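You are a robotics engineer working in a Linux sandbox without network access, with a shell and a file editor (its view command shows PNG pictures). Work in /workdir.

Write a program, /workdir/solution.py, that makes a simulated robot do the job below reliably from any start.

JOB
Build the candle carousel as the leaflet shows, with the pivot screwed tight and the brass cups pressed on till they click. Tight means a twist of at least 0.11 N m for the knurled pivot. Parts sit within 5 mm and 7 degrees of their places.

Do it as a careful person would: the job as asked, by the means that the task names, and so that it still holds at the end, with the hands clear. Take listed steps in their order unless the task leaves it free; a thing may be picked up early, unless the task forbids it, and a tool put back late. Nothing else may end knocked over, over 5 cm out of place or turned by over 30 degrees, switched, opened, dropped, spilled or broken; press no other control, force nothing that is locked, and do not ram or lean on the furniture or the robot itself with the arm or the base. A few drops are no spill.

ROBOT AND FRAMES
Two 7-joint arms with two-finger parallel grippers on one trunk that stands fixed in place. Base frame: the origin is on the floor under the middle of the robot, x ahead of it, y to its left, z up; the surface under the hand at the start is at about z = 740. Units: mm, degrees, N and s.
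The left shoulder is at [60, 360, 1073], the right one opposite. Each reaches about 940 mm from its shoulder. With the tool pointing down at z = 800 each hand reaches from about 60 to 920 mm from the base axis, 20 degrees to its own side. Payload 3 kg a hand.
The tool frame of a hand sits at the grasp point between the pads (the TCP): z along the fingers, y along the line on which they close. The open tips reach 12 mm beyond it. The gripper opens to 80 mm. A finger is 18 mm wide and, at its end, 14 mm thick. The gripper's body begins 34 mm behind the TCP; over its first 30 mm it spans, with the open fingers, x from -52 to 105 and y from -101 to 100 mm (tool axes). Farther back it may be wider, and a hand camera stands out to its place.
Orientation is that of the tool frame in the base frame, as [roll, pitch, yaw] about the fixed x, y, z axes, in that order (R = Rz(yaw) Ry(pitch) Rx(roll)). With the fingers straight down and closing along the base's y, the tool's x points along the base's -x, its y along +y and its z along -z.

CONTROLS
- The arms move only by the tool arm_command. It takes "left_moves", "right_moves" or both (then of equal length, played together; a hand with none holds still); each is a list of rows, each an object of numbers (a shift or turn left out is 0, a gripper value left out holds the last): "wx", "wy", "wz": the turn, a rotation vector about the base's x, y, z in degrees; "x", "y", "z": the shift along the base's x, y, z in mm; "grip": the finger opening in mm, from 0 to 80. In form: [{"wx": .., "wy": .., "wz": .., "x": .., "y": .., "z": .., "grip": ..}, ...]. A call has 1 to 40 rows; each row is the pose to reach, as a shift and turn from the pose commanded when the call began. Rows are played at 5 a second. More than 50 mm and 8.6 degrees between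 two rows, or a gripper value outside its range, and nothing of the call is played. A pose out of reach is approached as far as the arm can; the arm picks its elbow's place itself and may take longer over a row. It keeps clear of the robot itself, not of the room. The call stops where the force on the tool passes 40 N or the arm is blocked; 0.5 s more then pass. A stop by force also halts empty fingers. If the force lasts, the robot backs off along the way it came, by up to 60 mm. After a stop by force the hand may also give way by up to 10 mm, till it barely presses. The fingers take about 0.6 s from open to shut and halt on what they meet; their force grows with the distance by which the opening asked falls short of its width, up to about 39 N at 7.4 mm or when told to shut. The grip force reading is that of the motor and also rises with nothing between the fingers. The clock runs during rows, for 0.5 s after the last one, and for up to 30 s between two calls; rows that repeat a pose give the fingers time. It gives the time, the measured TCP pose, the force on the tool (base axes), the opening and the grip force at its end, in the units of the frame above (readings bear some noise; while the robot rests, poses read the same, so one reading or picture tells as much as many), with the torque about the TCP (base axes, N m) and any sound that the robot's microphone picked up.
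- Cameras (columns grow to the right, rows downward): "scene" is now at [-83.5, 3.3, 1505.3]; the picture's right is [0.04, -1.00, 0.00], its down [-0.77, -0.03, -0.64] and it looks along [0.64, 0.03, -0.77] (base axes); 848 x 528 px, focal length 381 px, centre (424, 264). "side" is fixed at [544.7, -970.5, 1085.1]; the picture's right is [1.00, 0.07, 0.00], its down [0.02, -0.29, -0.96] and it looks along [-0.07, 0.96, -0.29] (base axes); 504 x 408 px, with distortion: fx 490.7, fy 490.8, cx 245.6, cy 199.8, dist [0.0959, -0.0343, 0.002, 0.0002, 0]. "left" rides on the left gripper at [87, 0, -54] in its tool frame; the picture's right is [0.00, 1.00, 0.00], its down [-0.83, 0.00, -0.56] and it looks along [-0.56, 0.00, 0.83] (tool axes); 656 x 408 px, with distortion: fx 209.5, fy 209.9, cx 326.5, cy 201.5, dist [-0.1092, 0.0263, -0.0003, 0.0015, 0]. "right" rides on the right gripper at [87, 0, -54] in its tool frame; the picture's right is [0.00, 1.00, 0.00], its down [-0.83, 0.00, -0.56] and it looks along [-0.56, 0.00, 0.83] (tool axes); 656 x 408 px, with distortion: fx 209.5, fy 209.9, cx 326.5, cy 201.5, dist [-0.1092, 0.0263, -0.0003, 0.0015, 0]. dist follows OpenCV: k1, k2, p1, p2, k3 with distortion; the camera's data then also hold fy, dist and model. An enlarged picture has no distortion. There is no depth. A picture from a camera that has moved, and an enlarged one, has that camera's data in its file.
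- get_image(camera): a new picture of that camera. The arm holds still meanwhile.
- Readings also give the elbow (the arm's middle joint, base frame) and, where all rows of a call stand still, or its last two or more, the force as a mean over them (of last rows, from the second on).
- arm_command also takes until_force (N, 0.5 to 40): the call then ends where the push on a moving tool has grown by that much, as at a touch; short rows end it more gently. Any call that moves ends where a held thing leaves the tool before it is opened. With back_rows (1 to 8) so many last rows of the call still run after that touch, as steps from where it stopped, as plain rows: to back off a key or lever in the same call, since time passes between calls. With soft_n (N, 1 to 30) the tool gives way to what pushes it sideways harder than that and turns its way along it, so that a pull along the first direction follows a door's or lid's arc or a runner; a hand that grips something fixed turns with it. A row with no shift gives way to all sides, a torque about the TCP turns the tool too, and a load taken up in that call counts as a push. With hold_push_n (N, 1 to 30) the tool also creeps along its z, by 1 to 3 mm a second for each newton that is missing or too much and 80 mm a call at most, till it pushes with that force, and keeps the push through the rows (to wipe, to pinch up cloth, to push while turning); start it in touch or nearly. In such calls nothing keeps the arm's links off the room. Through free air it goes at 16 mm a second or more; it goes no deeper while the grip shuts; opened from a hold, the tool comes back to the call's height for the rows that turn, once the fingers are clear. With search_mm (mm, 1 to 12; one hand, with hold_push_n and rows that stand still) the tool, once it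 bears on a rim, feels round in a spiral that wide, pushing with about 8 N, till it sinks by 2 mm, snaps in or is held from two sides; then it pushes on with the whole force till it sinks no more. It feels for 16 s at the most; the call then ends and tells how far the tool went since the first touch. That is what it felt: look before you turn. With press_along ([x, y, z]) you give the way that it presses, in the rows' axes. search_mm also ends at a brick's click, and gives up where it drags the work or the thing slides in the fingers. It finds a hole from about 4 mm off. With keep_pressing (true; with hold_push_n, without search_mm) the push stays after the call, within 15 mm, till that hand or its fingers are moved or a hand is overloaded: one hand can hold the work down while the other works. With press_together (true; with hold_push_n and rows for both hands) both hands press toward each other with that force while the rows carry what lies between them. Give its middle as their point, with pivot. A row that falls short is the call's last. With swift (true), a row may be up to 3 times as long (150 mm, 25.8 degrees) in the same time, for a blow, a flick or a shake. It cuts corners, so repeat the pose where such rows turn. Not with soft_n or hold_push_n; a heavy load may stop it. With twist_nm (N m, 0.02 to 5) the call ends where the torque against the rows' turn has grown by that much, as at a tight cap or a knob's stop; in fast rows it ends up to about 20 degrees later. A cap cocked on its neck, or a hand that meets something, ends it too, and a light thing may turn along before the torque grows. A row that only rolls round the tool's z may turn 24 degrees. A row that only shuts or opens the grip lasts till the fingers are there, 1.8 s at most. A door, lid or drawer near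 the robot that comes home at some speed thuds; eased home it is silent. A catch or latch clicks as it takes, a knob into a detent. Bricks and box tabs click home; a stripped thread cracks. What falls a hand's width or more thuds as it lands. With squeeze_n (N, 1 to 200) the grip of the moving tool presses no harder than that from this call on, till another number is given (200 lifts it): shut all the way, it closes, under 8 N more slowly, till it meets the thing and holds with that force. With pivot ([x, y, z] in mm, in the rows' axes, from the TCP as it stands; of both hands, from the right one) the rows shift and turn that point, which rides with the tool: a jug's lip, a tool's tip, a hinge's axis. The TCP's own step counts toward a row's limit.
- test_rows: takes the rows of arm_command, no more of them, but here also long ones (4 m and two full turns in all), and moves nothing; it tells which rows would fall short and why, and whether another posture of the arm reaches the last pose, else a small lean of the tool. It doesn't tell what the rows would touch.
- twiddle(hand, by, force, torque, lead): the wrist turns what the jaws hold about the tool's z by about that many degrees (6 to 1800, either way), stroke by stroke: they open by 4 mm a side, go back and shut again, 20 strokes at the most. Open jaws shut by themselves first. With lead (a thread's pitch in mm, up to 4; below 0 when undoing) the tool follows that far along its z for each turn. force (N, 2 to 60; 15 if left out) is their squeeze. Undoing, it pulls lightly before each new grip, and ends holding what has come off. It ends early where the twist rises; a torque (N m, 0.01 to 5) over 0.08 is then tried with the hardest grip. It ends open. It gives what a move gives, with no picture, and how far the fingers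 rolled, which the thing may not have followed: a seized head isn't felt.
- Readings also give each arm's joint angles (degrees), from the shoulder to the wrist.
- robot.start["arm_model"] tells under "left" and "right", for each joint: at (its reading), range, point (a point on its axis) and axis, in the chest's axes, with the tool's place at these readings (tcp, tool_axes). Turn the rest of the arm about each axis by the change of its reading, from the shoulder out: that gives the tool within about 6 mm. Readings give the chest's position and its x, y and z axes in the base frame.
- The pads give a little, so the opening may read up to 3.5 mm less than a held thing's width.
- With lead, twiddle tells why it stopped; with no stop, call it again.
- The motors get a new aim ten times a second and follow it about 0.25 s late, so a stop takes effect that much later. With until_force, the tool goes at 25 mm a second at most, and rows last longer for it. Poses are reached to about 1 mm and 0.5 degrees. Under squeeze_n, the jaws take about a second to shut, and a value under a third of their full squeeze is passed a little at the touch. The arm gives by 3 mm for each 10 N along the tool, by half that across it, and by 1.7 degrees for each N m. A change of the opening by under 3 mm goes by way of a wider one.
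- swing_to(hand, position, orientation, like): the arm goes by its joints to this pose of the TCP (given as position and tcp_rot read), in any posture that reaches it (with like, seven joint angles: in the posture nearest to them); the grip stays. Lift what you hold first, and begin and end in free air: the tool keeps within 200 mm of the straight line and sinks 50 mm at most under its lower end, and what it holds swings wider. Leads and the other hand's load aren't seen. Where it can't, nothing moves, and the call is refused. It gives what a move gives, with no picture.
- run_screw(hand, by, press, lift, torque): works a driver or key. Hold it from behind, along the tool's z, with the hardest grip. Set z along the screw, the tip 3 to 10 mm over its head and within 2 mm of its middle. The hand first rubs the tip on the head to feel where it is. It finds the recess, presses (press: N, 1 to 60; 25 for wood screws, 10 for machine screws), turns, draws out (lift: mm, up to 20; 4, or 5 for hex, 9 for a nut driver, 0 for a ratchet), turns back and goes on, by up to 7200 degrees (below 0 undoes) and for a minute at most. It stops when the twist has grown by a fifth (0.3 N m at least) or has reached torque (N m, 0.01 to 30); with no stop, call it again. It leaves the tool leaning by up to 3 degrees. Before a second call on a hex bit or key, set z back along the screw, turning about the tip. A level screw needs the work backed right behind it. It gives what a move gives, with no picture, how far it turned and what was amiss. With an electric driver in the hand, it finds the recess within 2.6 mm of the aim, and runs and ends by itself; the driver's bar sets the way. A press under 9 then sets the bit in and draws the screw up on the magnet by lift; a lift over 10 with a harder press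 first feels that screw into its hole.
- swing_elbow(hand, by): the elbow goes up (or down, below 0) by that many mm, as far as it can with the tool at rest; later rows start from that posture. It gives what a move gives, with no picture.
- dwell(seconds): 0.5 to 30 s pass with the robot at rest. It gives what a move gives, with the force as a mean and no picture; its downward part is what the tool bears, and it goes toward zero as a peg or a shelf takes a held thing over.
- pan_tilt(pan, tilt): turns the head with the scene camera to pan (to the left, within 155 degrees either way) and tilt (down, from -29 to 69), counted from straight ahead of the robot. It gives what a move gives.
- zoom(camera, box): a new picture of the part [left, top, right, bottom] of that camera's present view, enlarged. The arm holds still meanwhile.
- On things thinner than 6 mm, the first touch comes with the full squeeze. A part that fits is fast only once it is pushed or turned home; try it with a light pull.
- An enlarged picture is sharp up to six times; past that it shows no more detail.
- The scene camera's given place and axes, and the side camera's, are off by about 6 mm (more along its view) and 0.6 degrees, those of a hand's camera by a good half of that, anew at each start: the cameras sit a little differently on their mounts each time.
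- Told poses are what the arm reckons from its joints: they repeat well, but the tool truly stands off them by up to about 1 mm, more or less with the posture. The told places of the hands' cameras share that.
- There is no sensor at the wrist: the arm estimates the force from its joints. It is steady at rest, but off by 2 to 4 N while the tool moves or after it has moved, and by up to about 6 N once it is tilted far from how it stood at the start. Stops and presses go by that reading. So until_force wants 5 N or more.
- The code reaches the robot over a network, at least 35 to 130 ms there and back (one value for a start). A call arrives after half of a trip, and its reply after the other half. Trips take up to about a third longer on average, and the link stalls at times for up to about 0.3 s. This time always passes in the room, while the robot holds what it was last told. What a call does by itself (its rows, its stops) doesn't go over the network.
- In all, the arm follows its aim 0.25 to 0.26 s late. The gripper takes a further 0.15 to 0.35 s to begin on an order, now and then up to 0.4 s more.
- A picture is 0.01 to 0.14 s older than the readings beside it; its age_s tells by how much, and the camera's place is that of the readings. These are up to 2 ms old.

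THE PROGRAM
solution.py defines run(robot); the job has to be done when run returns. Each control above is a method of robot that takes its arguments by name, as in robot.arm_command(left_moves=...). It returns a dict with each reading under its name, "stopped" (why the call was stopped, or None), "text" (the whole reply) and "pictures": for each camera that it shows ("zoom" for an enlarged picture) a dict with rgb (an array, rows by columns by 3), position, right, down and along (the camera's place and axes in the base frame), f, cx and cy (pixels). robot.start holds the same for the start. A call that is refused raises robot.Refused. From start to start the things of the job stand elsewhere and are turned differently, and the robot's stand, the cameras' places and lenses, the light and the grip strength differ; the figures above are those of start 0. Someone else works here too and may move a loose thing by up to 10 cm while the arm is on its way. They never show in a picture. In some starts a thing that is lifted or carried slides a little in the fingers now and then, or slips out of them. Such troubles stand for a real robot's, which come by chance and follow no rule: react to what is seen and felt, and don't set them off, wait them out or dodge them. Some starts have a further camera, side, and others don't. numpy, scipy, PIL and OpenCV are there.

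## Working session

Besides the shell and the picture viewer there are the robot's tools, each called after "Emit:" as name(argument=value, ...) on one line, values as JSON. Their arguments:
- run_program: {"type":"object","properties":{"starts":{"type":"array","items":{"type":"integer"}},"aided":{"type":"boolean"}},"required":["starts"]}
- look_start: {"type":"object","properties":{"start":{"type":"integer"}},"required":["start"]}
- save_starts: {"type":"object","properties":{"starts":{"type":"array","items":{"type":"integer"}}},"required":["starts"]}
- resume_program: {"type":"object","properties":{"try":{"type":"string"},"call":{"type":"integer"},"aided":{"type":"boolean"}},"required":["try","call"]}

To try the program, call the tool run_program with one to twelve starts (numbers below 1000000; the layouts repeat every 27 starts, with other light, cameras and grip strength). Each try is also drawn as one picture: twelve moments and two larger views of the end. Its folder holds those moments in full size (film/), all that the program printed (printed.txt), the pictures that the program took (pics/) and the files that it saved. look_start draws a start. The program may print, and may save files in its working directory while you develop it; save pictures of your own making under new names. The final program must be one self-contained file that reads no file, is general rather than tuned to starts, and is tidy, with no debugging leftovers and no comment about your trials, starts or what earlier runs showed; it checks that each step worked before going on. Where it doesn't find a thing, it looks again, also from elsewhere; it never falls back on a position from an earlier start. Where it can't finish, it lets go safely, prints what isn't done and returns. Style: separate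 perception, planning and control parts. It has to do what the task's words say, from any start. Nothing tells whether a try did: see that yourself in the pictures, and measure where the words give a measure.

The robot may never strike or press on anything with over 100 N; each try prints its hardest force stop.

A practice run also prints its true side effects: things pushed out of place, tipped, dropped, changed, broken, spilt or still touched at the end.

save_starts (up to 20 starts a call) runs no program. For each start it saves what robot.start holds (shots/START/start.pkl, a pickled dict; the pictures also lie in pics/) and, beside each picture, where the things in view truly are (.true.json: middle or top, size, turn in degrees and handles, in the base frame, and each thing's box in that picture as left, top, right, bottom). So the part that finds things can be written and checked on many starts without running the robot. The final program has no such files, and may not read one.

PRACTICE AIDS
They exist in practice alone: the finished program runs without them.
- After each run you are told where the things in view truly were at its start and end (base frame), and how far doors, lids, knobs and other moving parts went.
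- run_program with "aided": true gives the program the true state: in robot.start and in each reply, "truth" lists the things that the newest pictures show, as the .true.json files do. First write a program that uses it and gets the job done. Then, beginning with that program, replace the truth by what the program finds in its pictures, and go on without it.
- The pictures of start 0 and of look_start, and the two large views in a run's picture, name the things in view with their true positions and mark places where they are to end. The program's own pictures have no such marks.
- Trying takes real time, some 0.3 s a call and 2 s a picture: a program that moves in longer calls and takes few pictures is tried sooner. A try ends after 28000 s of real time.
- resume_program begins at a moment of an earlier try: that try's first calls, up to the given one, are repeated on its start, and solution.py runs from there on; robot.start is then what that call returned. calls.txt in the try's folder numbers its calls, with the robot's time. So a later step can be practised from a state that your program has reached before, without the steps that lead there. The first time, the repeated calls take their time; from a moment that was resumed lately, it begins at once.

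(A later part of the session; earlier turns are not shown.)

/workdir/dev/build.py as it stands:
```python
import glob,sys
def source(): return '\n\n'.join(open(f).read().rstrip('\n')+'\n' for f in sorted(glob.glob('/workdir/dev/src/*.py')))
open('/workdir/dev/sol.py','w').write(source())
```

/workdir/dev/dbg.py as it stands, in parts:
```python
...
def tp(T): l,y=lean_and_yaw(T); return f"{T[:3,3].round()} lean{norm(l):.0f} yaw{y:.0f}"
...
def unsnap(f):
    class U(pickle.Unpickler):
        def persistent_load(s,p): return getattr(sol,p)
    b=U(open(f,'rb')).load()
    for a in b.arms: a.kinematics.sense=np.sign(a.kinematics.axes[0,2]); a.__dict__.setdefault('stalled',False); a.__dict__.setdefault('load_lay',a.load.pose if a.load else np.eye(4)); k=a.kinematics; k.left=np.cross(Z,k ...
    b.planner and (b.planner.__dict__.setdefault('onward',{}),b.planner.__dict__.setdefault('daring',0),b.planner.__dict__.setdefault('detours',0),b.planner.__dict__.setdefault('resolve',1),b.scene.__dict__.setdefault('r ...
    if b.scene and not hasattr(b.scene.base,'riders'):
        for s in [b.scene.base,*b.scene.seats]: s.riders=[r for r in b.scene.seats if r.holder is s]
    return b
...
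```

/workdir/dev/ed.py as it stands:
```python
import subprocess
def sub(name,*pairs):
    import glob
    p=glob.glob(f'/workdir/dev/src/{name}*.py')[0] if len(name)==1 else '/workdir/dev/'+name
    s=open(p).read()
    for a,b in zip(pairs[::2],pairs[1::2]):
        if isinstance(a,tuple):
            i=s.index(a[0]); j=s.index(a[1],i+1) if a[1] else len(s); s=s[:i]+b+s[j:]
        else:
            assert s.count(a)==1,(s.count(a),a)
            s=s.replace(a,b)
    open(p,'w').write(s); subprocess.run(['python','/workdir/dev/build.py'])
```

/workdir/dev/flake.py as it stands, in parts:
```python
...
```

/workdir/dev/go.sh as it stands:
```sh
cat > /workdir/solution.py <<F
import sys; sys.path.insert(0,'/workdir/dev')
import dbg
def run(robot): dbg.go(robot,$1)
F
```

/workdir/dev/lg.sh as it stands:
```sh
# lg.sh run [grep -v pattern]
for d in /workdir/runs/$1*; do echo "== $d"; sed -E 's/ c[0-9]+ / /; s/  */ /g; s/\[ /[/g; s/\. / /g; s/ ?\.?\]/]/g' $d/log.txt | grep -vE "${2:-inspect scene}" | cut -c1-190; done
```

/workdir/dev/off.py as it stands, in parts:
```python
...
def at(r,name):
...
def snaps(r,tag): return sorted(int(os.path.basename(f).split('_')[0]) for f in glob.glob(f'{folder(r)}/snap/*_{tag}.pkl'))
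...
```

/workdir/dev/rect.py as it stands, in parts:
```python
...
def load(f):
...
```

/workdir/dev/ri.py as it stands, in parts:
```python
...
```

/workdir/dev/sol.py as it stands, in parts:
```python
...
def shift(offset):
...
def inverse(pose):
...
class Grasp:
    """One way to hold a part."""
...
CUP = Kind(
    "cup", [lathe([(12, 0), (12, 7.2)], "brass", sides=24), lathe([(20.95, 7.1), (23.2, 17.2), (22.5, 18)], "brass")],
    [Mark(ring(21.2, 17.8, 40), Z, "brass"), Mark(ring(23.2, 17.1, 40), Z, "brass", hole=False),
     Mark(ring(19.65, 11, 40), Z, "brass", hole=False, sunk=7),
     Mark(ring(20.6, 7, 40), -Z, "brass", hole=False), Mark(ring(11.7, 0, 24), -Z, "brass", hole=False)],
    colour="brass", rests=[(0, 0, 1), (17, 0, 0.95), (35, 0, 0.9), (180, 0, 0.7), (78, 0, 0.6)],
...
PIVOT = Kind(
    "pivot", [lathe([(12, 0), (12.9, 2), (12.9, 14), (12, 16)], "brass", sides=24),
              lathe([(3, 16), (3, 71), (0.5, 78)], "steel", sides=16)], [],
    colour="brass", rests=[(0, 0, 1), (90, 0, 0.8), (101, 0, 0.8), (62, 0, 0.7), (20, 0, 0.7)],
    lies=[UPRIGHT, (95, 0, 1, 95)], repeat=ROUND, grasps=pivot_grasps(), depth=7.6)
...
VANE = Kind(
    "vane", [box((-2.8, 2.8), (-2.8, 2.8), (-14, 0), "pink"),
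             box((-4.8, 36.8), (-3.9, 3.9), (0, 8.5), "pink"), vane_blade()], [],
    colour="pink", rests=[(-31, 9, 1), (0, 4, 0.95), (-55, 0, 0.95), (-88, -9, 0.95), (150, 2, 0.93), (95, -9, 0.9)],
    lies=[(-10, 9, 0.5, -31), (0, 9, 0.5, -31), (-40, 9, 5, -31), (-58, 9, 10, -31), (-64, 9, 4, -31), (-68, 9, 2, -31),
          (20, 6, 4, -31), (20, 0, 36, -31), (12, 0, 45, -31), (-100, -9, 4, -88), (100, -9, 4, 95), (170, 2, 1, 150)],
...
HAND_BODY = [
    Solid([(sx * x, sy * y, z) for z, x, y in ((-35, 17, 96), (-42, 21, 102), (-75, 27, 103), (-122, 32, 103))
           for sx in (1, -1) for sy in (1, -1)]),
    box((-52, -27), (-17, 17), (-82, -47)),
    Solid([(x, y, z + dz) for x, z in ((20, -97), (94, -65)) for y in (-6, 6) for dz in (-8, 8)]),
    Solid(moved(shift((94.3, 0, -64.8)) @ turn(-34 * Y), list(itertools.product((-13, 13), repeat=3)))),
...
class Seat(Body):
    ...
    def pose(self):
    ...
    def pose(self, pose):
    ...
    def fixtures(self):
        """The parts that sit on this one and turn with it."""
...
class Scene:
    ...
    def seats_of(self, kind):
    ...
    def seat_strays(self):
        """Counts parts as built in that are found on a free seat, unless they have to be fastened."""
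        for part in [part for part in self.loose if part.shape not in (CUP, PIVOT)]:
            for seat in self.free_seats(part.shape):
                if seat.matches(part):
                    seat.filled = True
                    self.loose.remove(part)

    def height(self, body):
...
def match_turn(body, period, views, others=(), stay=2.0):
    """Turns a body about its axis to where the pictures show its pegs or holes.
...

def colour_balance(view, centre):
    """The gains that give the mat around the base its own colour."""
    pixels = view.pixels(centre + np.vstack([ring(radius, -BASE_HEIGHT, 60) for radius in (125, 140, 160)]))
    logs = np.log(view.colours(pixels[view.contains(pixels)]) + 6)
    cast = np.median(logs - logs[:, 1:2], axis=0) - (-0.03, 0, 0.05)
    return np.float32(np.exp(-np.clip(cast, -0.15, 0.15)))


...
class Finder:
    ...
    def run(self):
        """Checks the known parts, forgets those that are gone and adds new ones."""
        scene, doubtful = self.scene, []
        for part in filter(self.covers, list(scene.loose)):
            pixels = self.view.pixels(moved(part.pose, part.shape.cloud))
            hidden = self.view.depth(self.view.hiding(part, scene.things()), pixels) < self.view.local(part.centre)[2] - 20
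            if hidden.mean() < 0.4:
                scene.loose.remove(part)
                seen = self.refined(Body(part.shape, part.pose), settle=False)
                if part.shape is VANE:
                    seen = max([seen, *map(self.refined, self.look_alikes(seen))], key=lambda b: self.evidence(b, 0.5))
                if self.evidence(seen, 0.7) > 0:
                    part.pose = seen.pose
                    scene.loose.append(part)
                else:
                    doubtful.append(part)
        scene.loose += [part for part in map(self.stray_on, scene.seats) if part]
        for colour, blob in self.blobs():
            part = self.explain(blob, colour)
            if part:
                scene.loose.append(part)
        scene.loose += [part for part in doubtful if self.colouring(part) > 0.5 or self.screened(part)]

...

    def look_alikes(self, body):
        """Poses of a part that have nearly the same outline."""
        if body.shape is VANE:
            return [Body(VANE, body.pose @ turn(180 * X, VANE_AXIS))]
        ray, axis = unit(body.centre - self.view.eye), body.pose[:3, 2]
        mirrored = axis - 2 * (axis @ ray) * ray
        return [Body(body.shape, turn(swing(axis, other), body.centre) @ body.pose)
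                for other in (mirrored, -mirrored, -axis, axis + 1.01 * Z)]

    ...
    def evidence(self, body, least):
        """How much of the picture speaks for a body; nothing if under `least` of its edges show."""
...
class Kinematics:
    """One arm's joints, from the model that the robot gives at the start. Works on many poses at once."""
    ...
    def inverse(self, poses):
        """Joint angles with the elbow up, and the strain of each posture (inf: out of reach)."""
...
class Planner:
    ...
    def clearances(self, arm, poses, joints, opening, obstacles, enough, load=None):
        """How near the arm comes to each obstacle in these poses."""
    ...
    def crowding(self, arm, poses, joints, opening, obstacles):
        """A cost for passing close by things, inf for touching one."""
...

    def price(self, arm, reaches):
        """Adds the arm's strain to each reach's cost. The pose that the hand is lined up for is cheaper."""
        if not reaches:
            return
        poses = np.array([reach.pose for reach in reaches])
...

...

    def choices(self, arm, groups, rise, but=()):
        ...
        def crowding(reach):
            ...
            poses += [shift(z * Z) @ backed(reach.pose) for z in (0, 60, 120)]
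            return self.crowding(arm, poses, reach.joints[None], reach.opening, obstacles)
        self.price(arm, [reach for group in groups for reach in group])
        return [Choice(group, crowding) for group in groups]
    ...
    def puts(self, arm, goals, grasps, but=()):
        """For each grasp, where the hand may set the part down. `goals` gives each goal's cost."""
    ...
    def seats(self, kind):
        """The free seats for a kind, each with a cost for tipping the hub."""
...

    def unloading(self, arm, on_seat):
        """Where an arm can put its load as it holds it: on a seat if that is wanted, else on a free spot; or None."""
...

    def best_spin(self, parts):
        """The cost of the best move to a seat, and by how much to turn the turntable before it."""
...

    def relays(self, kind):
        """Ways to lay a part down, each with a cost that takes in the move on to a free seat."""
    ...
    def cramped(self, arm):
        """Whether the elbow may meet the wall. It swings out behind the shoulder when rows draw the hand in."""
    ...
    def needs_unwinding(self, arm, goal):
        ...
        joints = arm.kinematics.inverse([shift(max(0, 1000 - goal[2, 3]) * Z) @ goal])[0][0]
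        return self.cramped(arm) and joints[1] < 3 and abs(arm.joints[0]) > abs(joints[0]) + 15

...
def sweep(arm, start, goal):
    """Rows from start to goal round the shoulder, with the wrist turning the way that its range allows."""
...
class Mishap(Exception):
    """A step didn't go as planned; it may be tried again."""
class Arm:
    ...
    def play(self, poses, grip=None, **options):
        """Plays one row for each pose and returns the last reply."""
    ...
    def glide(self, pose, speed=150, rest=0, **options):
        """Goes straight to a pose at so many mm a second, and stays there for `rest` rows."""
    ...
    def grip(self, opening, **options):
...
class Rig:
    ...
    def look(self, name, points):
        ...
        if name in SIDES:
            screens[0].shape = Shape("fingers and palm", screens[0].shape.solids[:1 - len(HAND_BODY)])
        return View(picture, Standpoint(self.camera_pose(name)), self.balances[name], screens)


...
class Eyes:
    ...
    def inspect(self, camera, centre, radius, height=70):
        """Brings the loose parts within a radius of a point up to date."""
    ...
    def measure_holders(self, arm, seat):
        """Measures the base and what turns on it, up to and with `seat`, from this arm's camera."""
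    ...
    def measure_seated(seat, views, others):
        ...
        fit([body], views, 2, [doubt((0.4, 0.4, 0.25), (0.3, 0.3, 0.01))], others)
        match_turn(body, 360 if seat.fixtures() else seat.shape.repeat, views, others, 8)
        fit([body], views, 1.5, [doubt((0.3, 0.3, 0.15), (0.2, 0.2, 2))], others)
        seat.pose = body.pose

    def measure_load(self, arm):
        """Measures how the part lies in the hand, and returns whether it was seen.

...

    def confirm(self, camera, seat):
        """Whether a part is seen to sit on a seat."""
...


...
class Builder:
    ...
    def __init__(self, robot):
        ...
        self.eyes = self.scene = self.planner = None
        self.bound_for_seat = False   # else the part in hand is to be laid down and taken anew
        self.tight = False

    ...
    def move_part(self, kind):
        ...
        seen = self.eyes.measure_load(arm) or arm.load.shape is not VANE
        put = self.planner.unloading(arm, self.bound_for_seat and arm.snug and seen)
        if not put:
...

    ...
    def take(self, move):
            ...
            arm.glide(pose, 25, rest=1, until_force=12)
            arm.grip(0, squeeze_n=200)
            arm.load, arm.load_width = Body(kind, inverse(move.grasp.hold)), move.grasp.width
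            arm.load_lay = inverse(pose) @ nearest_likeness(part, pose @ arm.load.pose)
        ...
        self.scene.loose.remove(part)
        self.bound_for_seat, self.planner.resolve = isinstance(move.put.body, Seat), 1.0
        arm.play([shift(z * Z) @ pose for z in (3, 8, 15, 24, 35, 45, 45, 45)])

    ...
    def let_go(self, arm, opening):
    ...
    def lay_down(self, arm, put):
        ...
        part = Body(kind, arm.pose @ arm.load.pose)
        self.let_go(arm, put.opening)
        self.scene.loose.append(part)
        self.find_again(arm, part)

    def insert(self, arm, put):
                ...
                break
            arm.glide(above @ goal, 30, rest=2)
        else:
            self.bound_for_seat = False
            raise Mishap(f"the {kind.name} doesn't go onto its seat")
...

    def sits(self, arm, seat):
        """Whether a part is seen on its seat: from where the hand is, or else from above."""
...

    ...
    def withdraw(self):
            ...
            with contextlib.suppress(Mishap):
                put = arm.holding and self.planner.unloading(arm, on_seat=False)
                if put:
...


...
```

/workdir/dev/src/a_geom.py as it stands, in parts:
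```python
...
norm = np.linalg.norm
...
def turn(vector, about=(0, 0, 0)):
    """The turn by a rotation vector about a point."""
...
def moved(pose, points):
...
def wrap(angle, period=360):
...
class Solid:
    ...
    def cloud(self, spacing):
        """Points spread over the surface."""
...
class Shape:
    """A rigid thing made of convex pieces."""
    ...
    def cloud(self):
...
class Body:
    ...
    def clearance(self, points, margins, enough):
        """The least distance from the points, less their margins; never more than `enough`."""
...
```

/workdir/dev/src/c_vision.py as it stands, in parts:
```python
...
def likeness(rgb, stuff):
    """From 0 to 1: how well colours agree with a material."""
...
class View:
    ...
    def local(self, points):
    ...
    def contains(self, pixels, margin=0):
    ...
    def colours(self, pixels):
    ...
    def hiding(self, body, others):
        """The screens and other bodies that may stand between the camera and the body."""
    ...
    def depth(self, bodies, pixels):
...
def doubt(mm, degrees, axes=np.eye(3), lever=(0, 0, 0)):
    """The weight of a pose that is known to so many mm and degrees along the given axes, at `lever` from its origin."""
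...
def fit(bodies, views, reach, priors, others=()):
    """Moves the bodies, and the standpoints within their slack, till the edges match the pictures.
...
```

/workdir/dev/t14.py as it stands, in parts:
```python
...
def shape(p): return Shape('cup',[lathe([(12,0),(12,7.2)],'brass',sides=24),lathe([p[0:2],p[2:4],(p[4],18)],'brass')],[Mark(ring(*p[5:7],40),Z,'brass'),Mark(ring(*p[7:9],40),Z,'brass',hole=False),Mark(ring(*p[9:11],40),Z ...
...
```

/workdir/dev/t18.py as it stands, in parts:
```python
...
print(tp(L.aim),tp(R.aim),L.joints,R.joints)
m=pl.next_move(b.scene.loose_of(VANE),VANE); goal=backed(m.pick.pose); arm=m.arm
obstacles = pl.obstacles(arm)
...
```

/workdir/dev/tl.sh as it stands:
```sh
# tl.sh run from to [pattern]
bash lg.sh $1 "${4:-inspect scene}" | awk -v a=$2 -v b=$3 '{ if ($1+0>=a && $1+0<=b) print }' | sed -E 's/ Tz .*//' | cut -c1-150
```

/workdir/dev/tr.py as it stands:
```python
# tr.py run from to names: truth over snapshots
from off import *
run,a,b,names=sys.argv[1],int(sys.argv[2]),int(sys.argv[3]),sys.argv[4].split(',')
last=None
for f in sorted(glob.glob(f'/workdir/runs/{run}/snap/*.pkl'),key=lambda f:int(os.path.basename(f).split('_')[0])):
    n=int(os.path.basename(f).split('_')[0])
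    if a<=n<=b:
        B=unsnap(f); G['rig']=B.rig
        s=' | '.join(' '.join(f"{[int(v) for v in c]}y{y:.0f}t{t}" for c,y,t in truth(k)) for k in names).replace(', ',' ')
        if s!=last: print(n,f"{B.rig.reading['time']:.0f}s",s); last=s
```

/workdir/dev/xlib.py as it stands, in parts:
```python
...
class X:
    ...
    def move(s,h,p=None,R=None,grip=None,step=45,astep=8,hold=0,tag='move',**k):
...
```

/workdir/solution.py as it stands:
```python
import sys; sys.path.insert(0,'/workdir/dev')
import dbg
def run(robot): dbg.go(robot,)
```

```bash
cd /workdir/dev; sed -i 's/^m=pl.next_move/pl.shunned=[]\nm=pl.next_move/' t18.py; cat >> t18.py <<'E'
across = sweep(arm, *(shift(max(0, 1000 - pose[2, 3]) * Z) @ pose for pose in (arm.aim, goal)))
print(arm.kinematics.inverse(across)[0][::4].round(), arm.kinematics.inverse([arm.aim,goal,across[-1]]),arm.kinematics.low,arm.kinematics.high)
E
python t18.py | cut -c1-150
```

```text
[746. -67. 988.] lean24 yaw153 [ 380. -360. 1243.] lean0 yaw0 [  23.2   41.3   11.8   78.8  -15.3   37.2 -165.8] [ -2.5 -42.4   1.7 131.7   1.   90.4 
812 [0 0 0 0 0 0 0 0 0 0 0 0 0 0 0 0 0 0 0 0 0 0 0 0 0] [('wall', -11), ('vane', 13)]
872 [0 0 0 0 0 0 0 0 0 0 0 0 0 0 0 0 0 0 0 0 0 0 0 0 0] [('wall', -14), ('vane', 21)]
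932 [0 0 0 0 0 0 0 0 0 0 0 0 0 0 0 0 0 0 0 0 0 0 0 0 0] [('wall', -17)]
992 [0 0 0 0 0 0 0 0 0 0 0 0 0 0 0 0 0 0 0 0 0 0 0 0 0] [('wall', -20)]
1052 [0 0 0 0 0 0 0 0 0 0 0 0 0 0 0 0 0 0 0 0 0 0 0 0 0] [('wall', -23)]
1112 [0 0 0 0 0 0 0 0 0 0 0 0 0 0 0 0 0 0 0 0 0 0 0 0 0] [('wall', -27)]
1172 [0 0 0 0 0 0 0 0 0 0 0 0 0 0 0 0 0 0 0 0 0 0 0 0 0] [('wall', -30)]
1232 [0 0 0 0 0 0 0 0 0 0 0 0 0 0 0 0 0 0 0 0 0 0 0 0 0] [('wall', -34)]
[[  32.   40.   -0.   79.   -3.   37. -173.]
 [  24.   34.    1.   87.    7.   40. -157.]
 [  16.   29.    1.   92.   15.   47. -140.]
 [   8.   25.    1.   96.   18.   55. -119.]
 [   0.   23.    1.   98.   20.   64.  -97.]
 [  -7.   21.    1.  100.   19.   72.  -73.]
 [ -14.   19.    1.  102.   17.   80.  -48.]] (array([[  32.4,   40.6,   -0.4,   79.1,   -3.1,   36.2, -172.5],
       [ -13.8,   35.8,    1.6,  105.7,   18.6,   60.5,  -53.7],
       [ -13.7,   19.2,    0.5,  101.7,   16.8,   80.5,  -48.1]]), array([0., 0., 0.])) [-164.  -99. -164.   32. -164.  -33. -209.] [164.  99. 164. 17
```

```bash
cd /workdir/dev; cat > e1.py <<'E'
from ed import sub
sub('f','''            return self.crowding(arm, poses, reach.joints[None], reach.opening, obstacles)
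''','''            cost = self.crowding(arm, poses, reach.joints[None], reach.opening, obstacles)
            return cost + (cost < np.inf and self.hindrance(arm, [poses[1], *poses[3:5]]))
''',
'''    def price(self, arm, reaches):''','''    def hindrance(self, arm, poses):
        """A cost for poses on the way that are out of reach or bring the forearm to the wall."""
        joints, strains = arm.kinematics.inverse(poses)
        forearm = arm.kinematics.forearm(joints)
        room = self.scene.wall.clearance(forearm, np.full(len(forearm), Kinematics.GIRTH), 0)
        return 2 * np.isinf(strains).sum() - room / 4

    def price(self, arm, reaches):''',
"""        return self.cramped(arm) and joints[1] < 3 and abs(arm.joints[0]) > abs(joints[0]) + 15""",
"""        wound = abs(arm.joints[0]) > abs(joints[0]) + 15 or abs(arm.joints[2]) > 20
        return self.cramped(arm) and joints[1] < 3 and wound""",
('    def unloading(self','    def best_spin'),'''    def unloading(self, arm, meant=None):
        """Where an arm can put its load as it holds it, or None.

        That is a seat if the load was `meant` for one, else a free spot near the one that it was meant for.
        """
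        kind, holds = arm.load.shape, [Grasp(inverse(arm.load.pose), arm.load_width)]
        if isinstance(meant, Seat):
            put = self.puts(arm, self.seats(kind), holds)[0].best
            return put if put.body else self.unloading(arm)
        goals = {goal: cost + (norm(goal.centre - meant.centre) / 100 if meant else 0)
                 for goal, cost in self.relays(kind).items()}
        put = goals and self.puts(arm, goals, holds)[0].best
        return put if put and put.body else None

''')
sub('d','''                if part.shape is VANE:
                    seen = max([seen, *map(self.refined, self.look_alikes(seen))], key=lambda b: self.evidence(b, 0.5))
''','''                for _ in range(2 * (part.shape is VANE)):
                    seen = self.likeliest(seen)
''',
'''    def look_alikes(self''','''    def likeliest(self, body):
        """Of a body and its look-alikes, the one that the picture speaks for most."""
        return max([body, *map(self.refined, self.look_alikes(body))], key=lambda other: self.evidence(other, 0.5))

    def look_alikes(self''',
'''def colour_balance(''','''def absent(part, view, others):
    """Whether a picture shows enough of a part's place, and other colours there than the part's."""
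    likes = []
    for solid in part.shape.solids:
        points = moved(part.pose, solid.centre + 0.7 * (solid.cloud(4) - solid.centre))
        pixels = view.pixels(points)
        shown = view.contains(pixels, 3) & (view.depth(view.hiding(part, others), pixels) > view.local(points)[:, 2])
        likes += list(likeness(view.colours(pixels), solid.stuff)[shown])
    return len(likes) > 25 and np.mean(likes) < 0.25


def colour_balance(''')
sub('h','''        match_turn(body, 360 if seat.fixtures() else seat.shape.repeat, views, others, 8)
        fit([body], views, 1.5, [doubt((0.3, 0.3, 0.15), (0.2, 0.2, 2))], others)
        seat.pose = body.pose
''','''        match_turn(body, seat.shape.repeat, views, others, 8)
        fit([body], views, 1.5, [doubt((0.3, 0.3, 0.15), (0.2, 0.2, 2))], others)
        misses = {}
        for yaw in sorted(wrap(np.arange(0, 360, seat.shape.repeat)), key=abs):
            seat.pose = body.pose @ turn(yaw * Z)
            misses[yaw] = sum(absent(part, views[0], [*others, seat, *seat.fixtures()]) for part in seat.fixtures())
        seat.pose = body.pose @ turn(min(misses, key=misses.get) * Z)
''')
sub('i',"        self.bound_for_seat = False   # else the part in hand is to be laid down and taken anew\n","        self.meant = None   # the seat or the spot that the part in hand is meant for\n",
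"self.planner.unloading(arm, self.bound_for_seat and arm.snug and seen)","self.planner.unloading(arm, self.meant if arm.snug and seen else None)",
"self.bound_for_seat, self.planner.resolve = isinstance(move.put.body, Seat), 1.0","self.meant, self.planner.resolve = move.put.body, 1.0",
"            self.bound_for_seat = False\n","            self.meant = None\n",
"self.planner.unloading(arm, on_seat=False)","self.planner.unloading(arm)",
'''            arm.grip(0, squeeze_n=200)
            arm.load, arm.load_width''','''            arm.grip(0, squeeze_n=14 if kind is VANE else 200)   # a vane that rolls straight pries against the ground
            arm.load, arm.load_width''',
"        arm.play([shift(z * Z) @ pose for z in (3, 8, 15, 24, 35, 45, 45, 45)])",
"""        arm.play([shift(z * Z) @ pose for z in (3, 8)])
        arm.play([shift(z * Z) @ pose for z in (10, 15, 24, 35, 45, 45, 45)], 0, squeeze_n=200)""",
'''        self.let_go(arm, put.opening)
        self.scene.loose.append(part)
''','''        self.scene.loose.append(part)
        self.let_go(arm, put.opening)
''',
'''        self.let_go(arm, put.opening)
        seat.filled = True
''','''        seat.filled = True
        self.let_go(arm, put.opening)
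''',
'''                break
            arm.glide(above @ goal, 30, rest=2)
''','''                break
            if arm.pose[2, 3] > goal[2, 3] + kind.depth + 4:
                self.look_at_seat(arm, seat)
                raise Mishap(f"something is in the way of the {kind.name}")
            arm.glide(above @ goal, 30, rest=2)
''',
'''    def sits(self''','''    def look_at_seat(self, arm, seat):
        """Draws the load back and looks what is on its seat."""
        arm.glide(shift(50 * Z) @ arm.aim, 100, rest=3)
        self.eyes.measure_holders(arm, seat.holder)
        self.eyes.take_stock_of(arm.side, seat.holder)

    def sits(self''')
sub('h','''    def confirm(self''','''    def take_stock_of(self, camera, holder):
        """Counts the parts as built in that turn out to be on a holder's free seats."""
        for seat in holder.riders:
            seat.filled = seat.filled or seat.shape not in (CUP, PIVOT) and self.confirm(camera, seat)

    def confirm(self''')
sub('g','''            screens[0].shape = Shape("fingers and palm", screens[0].shape.solids[:1 - len(HAND_BODY)])
''','''            screens[0].shape = Shape("fingers and palm", screens[0].shape.solids[:1 - len(HAND_BODY)])
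''')
sub('dbg.py',"    b.planner and (","    b.__dict__.setdefault('meant',b.scene.seats[0] if b.__dict__.get('bound_for_seat') else None)\n    b.planner and (")
E
python e1.py; python flake.py | grep -v 'long' | head; cat hd.py; grep -n 'def cloud' -A14 src/a_geom.py | head -40; grep -n 'def agreement' -A16 src/c_vision.py
```

```text
unused __post_init__
"""hd.py runs...: replay measure_holders, list doubtful results"""
from off import *
from multiprocessing import Pool
def one(a):
    run,n=a; b=at(run,f'{n}_holders'); e=b.eyes; sc=b.scene; arm,seat=e.args
    chain=[sc.base]+[s for s in (seat.holder,seat) if s and getattr(s.shape,'repeat',0) in(60,120)]
    before=[s.pose for s in chain]; held=[Body(arm.load.shape,arm.pose@arm.load.pose)] if arm.load else []; r=''
    try: e.measure_holders(arm,seat)
    except (Mishap,KeyError,AttributeError) as x: r='FAIL'
    o=[]
    for s,p,v in zip(chain,before,b.views):
        sh,L=agreement(s.assembly(),[v],[t for t in sc.things() if t is not s and t not in s.fixtures()]+held); d,ang=gap(p,s.pose)
        if r or sh<.68 or d>3.5 or ang>3 or L<80: o.append(f'{run[9:]}#{n+1} {s.shape.name[:4]} {r}{sh:.2f}/{L:.0f} d{d:.0f} a{ang:.0f};')
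    return o
if __name__=='__main__':
    runs=sys.argv[1:] or ['020_start0','022_start11','022_start5','022_start15','022_start22']
    A=[(r,n) for r in runs for n in snaps(r,'holders')]; print(len(A),*sum(Pool(2).map(one,A),[]))
149:    def cloud(self, spacing):
150-        """Points spread over the surface."""
151-        count = int(min(4 * self.radius / spacing, 60)) + 1
152-        shares = np.array([(i, j, count - i - j) for i in range(count + 1) for j in range(count + 1 - i)]) / count
153-        points = np.vstack([self.points, *(shares @ self.triangles)])
154-        return points[np.unique(np.round(points / spacing) @ [1e6, 1e3, 1], return_index=True)[1]]
155-
156-
157-def box(xs, ys, zs, stuff=None):
158-    return Solid(list(itertools.product(xs, ys, zs)), stuff)
159-
160-
161-def lathe(profile, stuff=None, centre=(0, 0), sides=32):
162-    """A turned piece from (radius, z) pairs."""
163-    grow = 1 + (np.pi / sides) ** 2 / 3
--
195:    def cloud(self):
196-        return np.vstack([solid.cloud(6) for solid in self.solids])
197-
198-    def off_axis(self):
199-        """The shape with only those edges that move as it turns about its z."""
200-        return Shape(self.name, [solid if norm(solid.centre[:2]) > 1 else solid.muted() for solid in self.solids],
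201-                     [mark for mark in self.marks if norm(mark.points.mean(0)[:2]) > 1])
202-
203-
204-@dataclass(eq=False)
205-class Body:
206-    """A shape at a pose."""
207-    shape: Shape
208-    pose: np.ndarray
209-
261:def agreement(body, views, others=(), mm=0.5):
262-    """The share of the body's expected edges that the pictures show, and their expected length."""
263-    found = expected = 0.0
264-    for view in views:
265-        edges = expected_edges(body, view, view.hiding(body, others))
266-        if len(edges.points) >= 8:
267-            limit = max(1.0, mm * view.scale(body.centre))
268-            measure_edges(edges, view, 2.5 * limit)
269-            found += edges.spacing * (np.clip(edges.weights / 0.25, 0, 1) ** 2 * (abs(edges.offsets) < limit)).sum()
270-            expected += edges.spacing * len(edges.points)
271-    return found / max(expected, 1), expected
272-
273-
274-def painted(polygons, size, corner=(0, 0), grow=0):
275-    """A mask of the polygons, grown by so many pixels."""
276-    mask = np.zeros((size[1], size[0]), np.uint8)
277-    for polygon in polygons:
```

```bash
cd /workdir/dev; cat > e1.py <<'E'
from ed import sub
sub('h',('        misses = {}\n','\n    def measure_load'),'''        misses = {}
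        for yaw in sorted(wrap(np.arange(0, 360, seat.shape.repeat)), key=abs):
            seat.pose = body.pose @ turn(yaw * Z)
            misses[yaw] = sum(absent(part, views[0], [*others, seat, *seat.fixtures()]) for part in seat.fixtures())
            if not misses[yaw]:
                break
        seat.pose = body.pose @ turn(min(misses, key=misses.get) * Z)
''')
E
python e1.py; python ri.py 029_start7 733; cat > t19.py <<'E'
from off import *
from multiprocessing import Pool
def one(a):
    run,n=a; o=[]
    for k in (0,1):
        b=at(run,f'{n}_holders'); e=b.eyes; arm,seat=e.args
        if getattr(seat.shape,'repeat',0) not in(60,120) or len(seat.fixtures()) in(0,360//seat.shape.repeat): return None
        p=seat.pose; seat.pose=p@turn(k*seat.shape.repeat*Z)
        try: e.measure_holders(arm,seat)
        except (Mishap,KeyError): return None
        o.append(round(gap(p,seat.pose)[1]))
    return run[9:],n,seat.shape.name[0],*o
if __name__=='__main__':
    A=[(r,n) for r in sys.argv[1:] for n in snaps(r,'holders')]; R=[r for r in Pool(2).map(one,A) if r]
    print(len(R),'jumped',[r for r in R if r[3]>10],'\nnot corrected',[r[:3] for r in R if r[3]<10 and r[4]>10])
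E
time python t19.py 029_start4 029_start15 029_start0 029_start23 029_start3
```

```text
029_start7 733 right
140 jumped [('4', 730, 'h', 60, 60), ('4', 735, 'h', 60, 59), ('4', 743, 'h', 62, 60), ('4', 748, 'h', 61, 60), ('4', 756, 'h', 60, 59), ('4', 762, 'h', 59, 59), ('4', 767, 'h', 60, 60), ('4', 775, 'h', 60, 60), ('4', 783, 'h', 59, 59), ('4', 791, 'h', 61, 61), ('4', 799, 'h', 61, 61), ('23', 732, 'h', 17, 18)] 
not corrected [('4', 583, 'h'), ('4', 597, 'h'), ('4', 612, 'h'), ('4', 805, 'h'), ('4', 810, 'h'), ('15', 506, 't'), ('15', 515, 't'), ('15', 524, 't'), ('15', 658, 'h'), ('15', 838, 'h'), ('15', 843, 'h'), ('15', 856, 'h'), ('0', 572, 'h'), ('0', 672, 'h'), ('0', 677, 'h'), ('23', 598, 'h'), ('23', 650, 'h'), ('23', 738, 'h'), ('23', 743, 'h'), ('3', 545, 'h'), ('3', 550, 'h'), ('3', 577, 'h'), ('3', 582, 'h'), ('3', 681, 'h')]
real	3m30.964s
user	5m42.873s
sys	0m1.500s
```

```bash
cd /workdir/dev; python tr.py 029_start23 670 745 hub,turntable | cut -c1-90; bash tl.sh 029_start23 950 1090 'holder [bt]|load|!!|plan|confirm.*True|study|inspect' | cut -c1-100; python - <<'E'
from sh import *
b=at('029_start7','732_inspect'); b.eyes.inspect(*b.eyes.args); print([(p.centre,rpy(p.pose)) for p in b.scene.loose])
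E
python sh.py 029_start23 730 735; ls ../runs/029_start17/snap | grep step | sort -n | tail -9 | xargs;  ls ../runs/029_start23/snap | grep step | sort -n | tail -6 | xargs
```

```text
670 938s [583 -10 919]y27t0 | [583 -10 857]y27t0
720 1058s [582 -10 919]y44t0 | [583 -10 857]y27t0
952s #682 lower 15.5/-0 12.8/0 10.4/0 3.5/0 1.3/0 -0.4/1 -0.5/4 -0.4/1 False
956s #687 holder hub [582.2 -9.9 911.3] t0.2 y116.9 0.86/616 [-0 -0.2 128.1]
956s #688 >> a vane is in place
1012s #703 >> trying again: the right arm stopped: stopped in row 1 (right hand): the force on the t
1054s #718 lower 2.9/-0 0.9/-2 -0.7/-2 False
1074s #735 holder hub [582 -10.1 910.7] t0.1 y134.4 0.86/204 [0.3 0.3 127.8]
1074s #735 >> trying again: the vane or its seat has moved
1079s #741 holder hub [582 -9.9 910.6] t0.2 y134.2 0.87/195 [0.3 0.4 127.8]
1083s #746 holder hub [582.3 -9.8 911] t0.6 y134.1 0.79/234 [0.3 0.2 128]
[(array([ 488.5, -211.3,  756.2]), array([-28.6,  10.2, -51.8]))]
533_step.pkl 565_step.pkl 598_step.pkl 631_step.pkl 641_step.pkl 674_step.pkl 684_step.pkl 717_step.pkl 769_step.pkl
621_step.pkl 654_step.pkl 688_step.pkl 703_step.pkl 722_step.pkl 735_step.pkl
```

View /workdir/v/a.png

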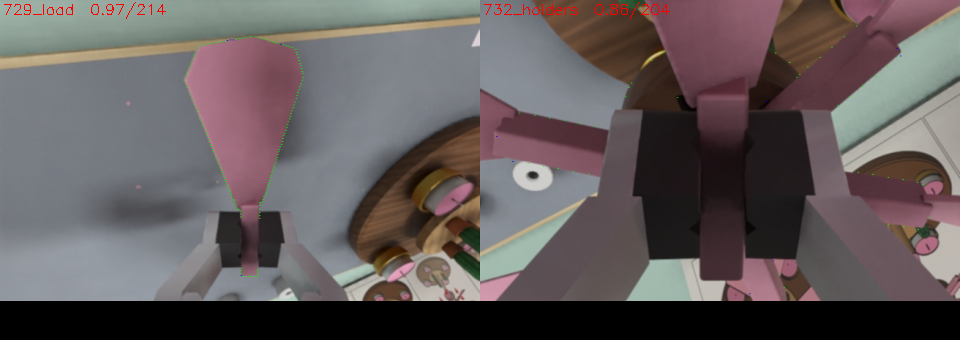

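```bash
cd /workdir/dev; bash tl.sh 029_start23 956 1060 'holder|!!|confirm|>>' | cut -c1-130; sed -n '689,722p' ../runs/029_start23/calls.txt | awk '{printf "%s:%s:%s ",$1,$2,substr($4,1,3)}'; python - <<'E'
from off import *
for f in sorted(glob.glob('/workdir/runs/029_start23/snap/*.pkl'),key=lambda f:int(os.path.basename(f).split('_')[0])):
    n=int(os.path.basename(f).split('_')[0])
    if 687<n<722:
        b=unsnap(f); V=[s for s in b.scene.seats_of(VANE) if s.filled]
        for a in b.arms:
            if a.pose[2,3]<1200: print('\n',n,a.side,tp(a.pose),a.joints.round(),round(min(b.planner.clearances(a,[a.pose],a.joints[None],a.opening,V,150,a.load),default=150)),end='')
E
```

```text
956s #688 plan vane 1 left cost 14.2 pick [365 347 756] lean16 yaw78 5.3 put [417 214 783] lean39 yaw-42 5.2 ASIDE
978s #691 study vane [375.6 371.7 752.2] [-83.5 -9.5 76.5] 0.99 moved [0.3 0.2] ([376.0, 372.0, 752.0], 77.0, 84)
978s #691 plan vane 1 right cost 14.6 pick [364 349 759] lean15 yaw74 5.2 put [419 -267 785] lean30 yaw46 5.2 ASIDE
1000s #696 study vane [375.3 371.3 752] [-84 -8.9 76.5] 0.95 moved [0.9 0.3] ([376.0, 372.0, 752.0], 77.0, 84)
1000s #696 plan vane 1 right cost 13.3 pick [363 348 759] lean16 yaw74 3.9 put [419 -267 785] lean30 yaw46 5.2 ASIDE
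1012s #702 inspect right +vane[381 372 751]t84 -vane[375 371 752]
1012s #703 study vane [380 371.3 752.3] [-83.9 -8.8 73.5] 0.93 moved [1.5 0.4] ([380.0, 371.0, 752.0], 74.0, 84)
1012s #703 plan vane 1 right cost 15.7 pick [366 348 759] lean18 yaw-108 6.3 put [457 -250 785] lean24 yaw-2 5.3 ASIDE
1027s #706 study vane [380.1 371.9 752] [-84 -9 73.7] 0.98 moved [0.2 0.3] ([380.0, 371.0, 752.0], 74.0, 84)
1027s #706 plan vane 1 right cost 17.0 pick [367 349 758] lean18 yaw-108 7.4 put [457 -250 785] lean24 yaw-2 5.6 ASIDE
1039s #712 load vane w8.0 0.73 d [0.6 0.2 0.3] [0.3 1.3 -0.5]
1054s #718 lower 2.9/-0 0.9/-2 -0.7/-2 False
1058s #722 study vane [434.7 -249.9 755.7] [-31.4 9.2 174] 0.98 moved [5.7 6.8] ([435.0, -250.0, 755.0], 174.0, 31)
1058s #722 plan vane 1 right cost 2.3 pick [458 -255 770] lean10 yaw-4 2.2 put [548 12 938] lean12 yaw-33 -0.1 
689:977.8:arm 690:977.9:zoo 691:978.9:zoo 692:988.7:arm 693:991.2:swi 694:999.5:arm 695:999.6:zoo 696:999.9:zoo 697:1005.5:arm 698:1007.3:arm 699:1008.4:arm 700:1009.7:arm 701:1011.7:arm 702:1011.8:zoo 703:1012.8:zoo 704:1026.9:arm 705:1027.0:zoo 706:1027.3:zoo 707:1032.2:arm 708:1033.5:arm 709:1035.2:arm 710:1036.5:arm 711:1038.7:arm 712:1038.8:zoo 713:1048.7:arm 714:1049.8:arm 715:1051.5:arm 716:1052.5:arm 717:1053.5:arm 718:1054.5:arm 719:1056.0:arm 720:1058.0:arm 721:1058.1:zoo 722:1058.3:zoo 
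 688 left [619. -35. 998.] lean3 yaw-33 [ -3.  40.  51.  86. -32.  72.  20.] 37
 689 left [373. 360. 810.] lean15 yaw78 [-53.   4.  50. 164.  24.  24.  53.] 150
 690 left [373. 360. 810.] lean15 yaw78 [-53.   4.  50. 164.  24.  24.  53.] 150
 694 right [350. 354. 811.] lean16 yaw74 [ 66.  63.   9.  59. -26.  63.  10.] 150
 695 right [350. 354. 811.] lean16 yaw74 [ 66.  63.   9.  59. -26.  63.  10.] 150
 701 right [349. 356. 813.] lean16 yaw74 [ 66.  63.   8.  57. -26.  64.   9.] 150
 702 right [349. 356. 813.] lean16 yaw74 [ 66.  63.   8.  57. -26.  64.   9.] 150
 703 right [349. 356. 813.] lean16 yaw74 [ 66.  63.   8.  57. -26.  64.   9.] 150
 704 right [350. 345. 810.] lean18 yaw-108 [  49.   59.   30.   76.  -54.   51. -153.] 143
 705 right [350. 345. 810.] lean18 yaw-108 [  49.   59.   30.   76.  -54.   51. -153.] 143
 711 right [367. 348. 804.] lean18 yaw-108 [  49.   61.   29.   73.  -54.   50. -154.] 142
 720 right [ 448. -231.  834.] lean24 yaw-2 [ 16.   8.   6. 150. -53.  32.  72.] 19
 721 right [ 448. -231.  834.] lean24 yaw-2 [ 16.   8.   6. 150. -53.  32.  72.] 19
```

```bash
cd /workdir/dev; cat > e1.py <<'E'
from ed import sub
sub('f','''            return cost + (cost < np.inf and self.hindrance(arm, [poses[1], *poses[3:5]]))
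''','''            return cost + (cost < np.inf and self.hindrance(arm, reach, [poses[1], *poses[3:5]]))
''',('    def hindrance','    def price'),'''    def hindrance(self, arm, reach, poses):
        """A cost for poses on the way that are out of reach, meet the wall or come needlessly near the vanes."""
        joints, strains = arm.kinematics.inverse(poses)
        joints = np.vstack([reach.joints, joints[strains < np.inf]])
        vanes = [] if isinstance(reach.body, Seat) else self.scene.seats_of(HUB)[0].fixtures()
        to_wall, to_vanes = (min(self.clearances(arm, poses, joints, reach.opening, bodies, enough), default=enough)
                             for bodies, enough in (([self.scene.wall], 0), (vanes, 45)))
        return 2 * np.isinf(strains).sum() - to_wall / 4 + (45 - to_vanes) / 20

''')
E
python e1.py; bash go.sh "resume='/workdir/runs/029_start17/snap/631_step.pkl'"
```

```text
(no output)
```

Emit:
resume_program(try="029_start17", call=631, aided=true)

```text
start 17: the program ran to its end; ended at 1002 s after 125 calls; force stops 0; side effects: none; picture: runs/030_start17/film.png
truly, at the start (base frame, mm): carousel turntable middle [793.0, 308.0, 823.0], turned 29.0 degrees; wooden cactus figure middle [711.0, -325.0, 775.0], turned 80.0 degrees; wooden cactus figure middle [793.0, -323.0, 775.0], turned 120.0 degrees; wooden cactus figure middle [578.0, -317.0, 775.0], turned -103.0 degrees; round pink tealight middle [549.0, -363.0, 748.0], turned 85.0 degrees; round pink tealight middle [659.0, -434.0, 748.0], turned -166.0 degrees; round pink tealight middle [553.0, -159.0, 757.0], turned -165.0 degrees; round pink tealight middle [757.0, -262.0, 757.0], turned -156.0 degrees; vane hub middle [666.0, 317.0, 757.0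], turned -15.0 degrees; pink vane middle [568.0, 442.0, 771.0], turned 90.0 degrees; pink vane middle [620.0, 442.0, 771.0], turned 90.0 degrees; pink vane middle [510.0, 253.0, 744.0], turned 58.0 degrees; pink vane middle [742.0, 517.0, 751.0], turned 90.0 degrees; pink vane middle [899.0, 481.0, 746.0], turned 75.0 degrees; pink vane middle [828.0, 442.0, 771.0], turned 90.0 degrees; knurled pivot middle [515.0, 365.0, 779.0], turned 103.0 degrees
truly, at the end (base frame, mm): carousel turntable middle [730.0, 92.0, 857.0], turned 146.0 degrees; wooden cactus figure middle [715.0, 123.0, 809.0], turned 3.0 degrees; wooden cactus figure middle [765.0, 90.0, 809.0], turned -78.0 degrees; wooden cactus figure middle [710.0, 64.0, 809.0], turned -179.0 degrees; round pink tealight middle [791.0, 149.0, 786.0], turned 10.0 degrees; round pink tealight middle [670.0, 35.0, 786.0], turned -106.0 degrees; round pink tealight middle [673.0, 152.0, 786.0], turned -135.0 degrees; round pink tealight middle [787.0, 31.0, 786.0], turned -111.0 degrees; vane hub middle [730.0, 93.0, 919.0], turned -34.0 degrees; pink vane middle [785.0, 56.0, 926.0], turned -34.0 degrees; pink vane middle [790.0, 121.0, 926.0], turned 26.0 degrees; pink vane middle [726.0, 27.0, 926.0], turned -94.0 degrees; pink vane middle [676.0, 129.0, 926.0], turned 146.0 degrees; pink vane middle [735.0, 158.0, 926.0], turned 86.0 degrees; pink vane middle [671.0, 64.0, 926.0], turned -154.0 degrees; knurled pivot middle [730.0, 92.0, 806.0], turned 102.0 degrees
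1002 the carousel is built
real 149 cpu 20
```

```bash
cd /workdir/dev; bash go.sh ""
```

```text
(no output)
```

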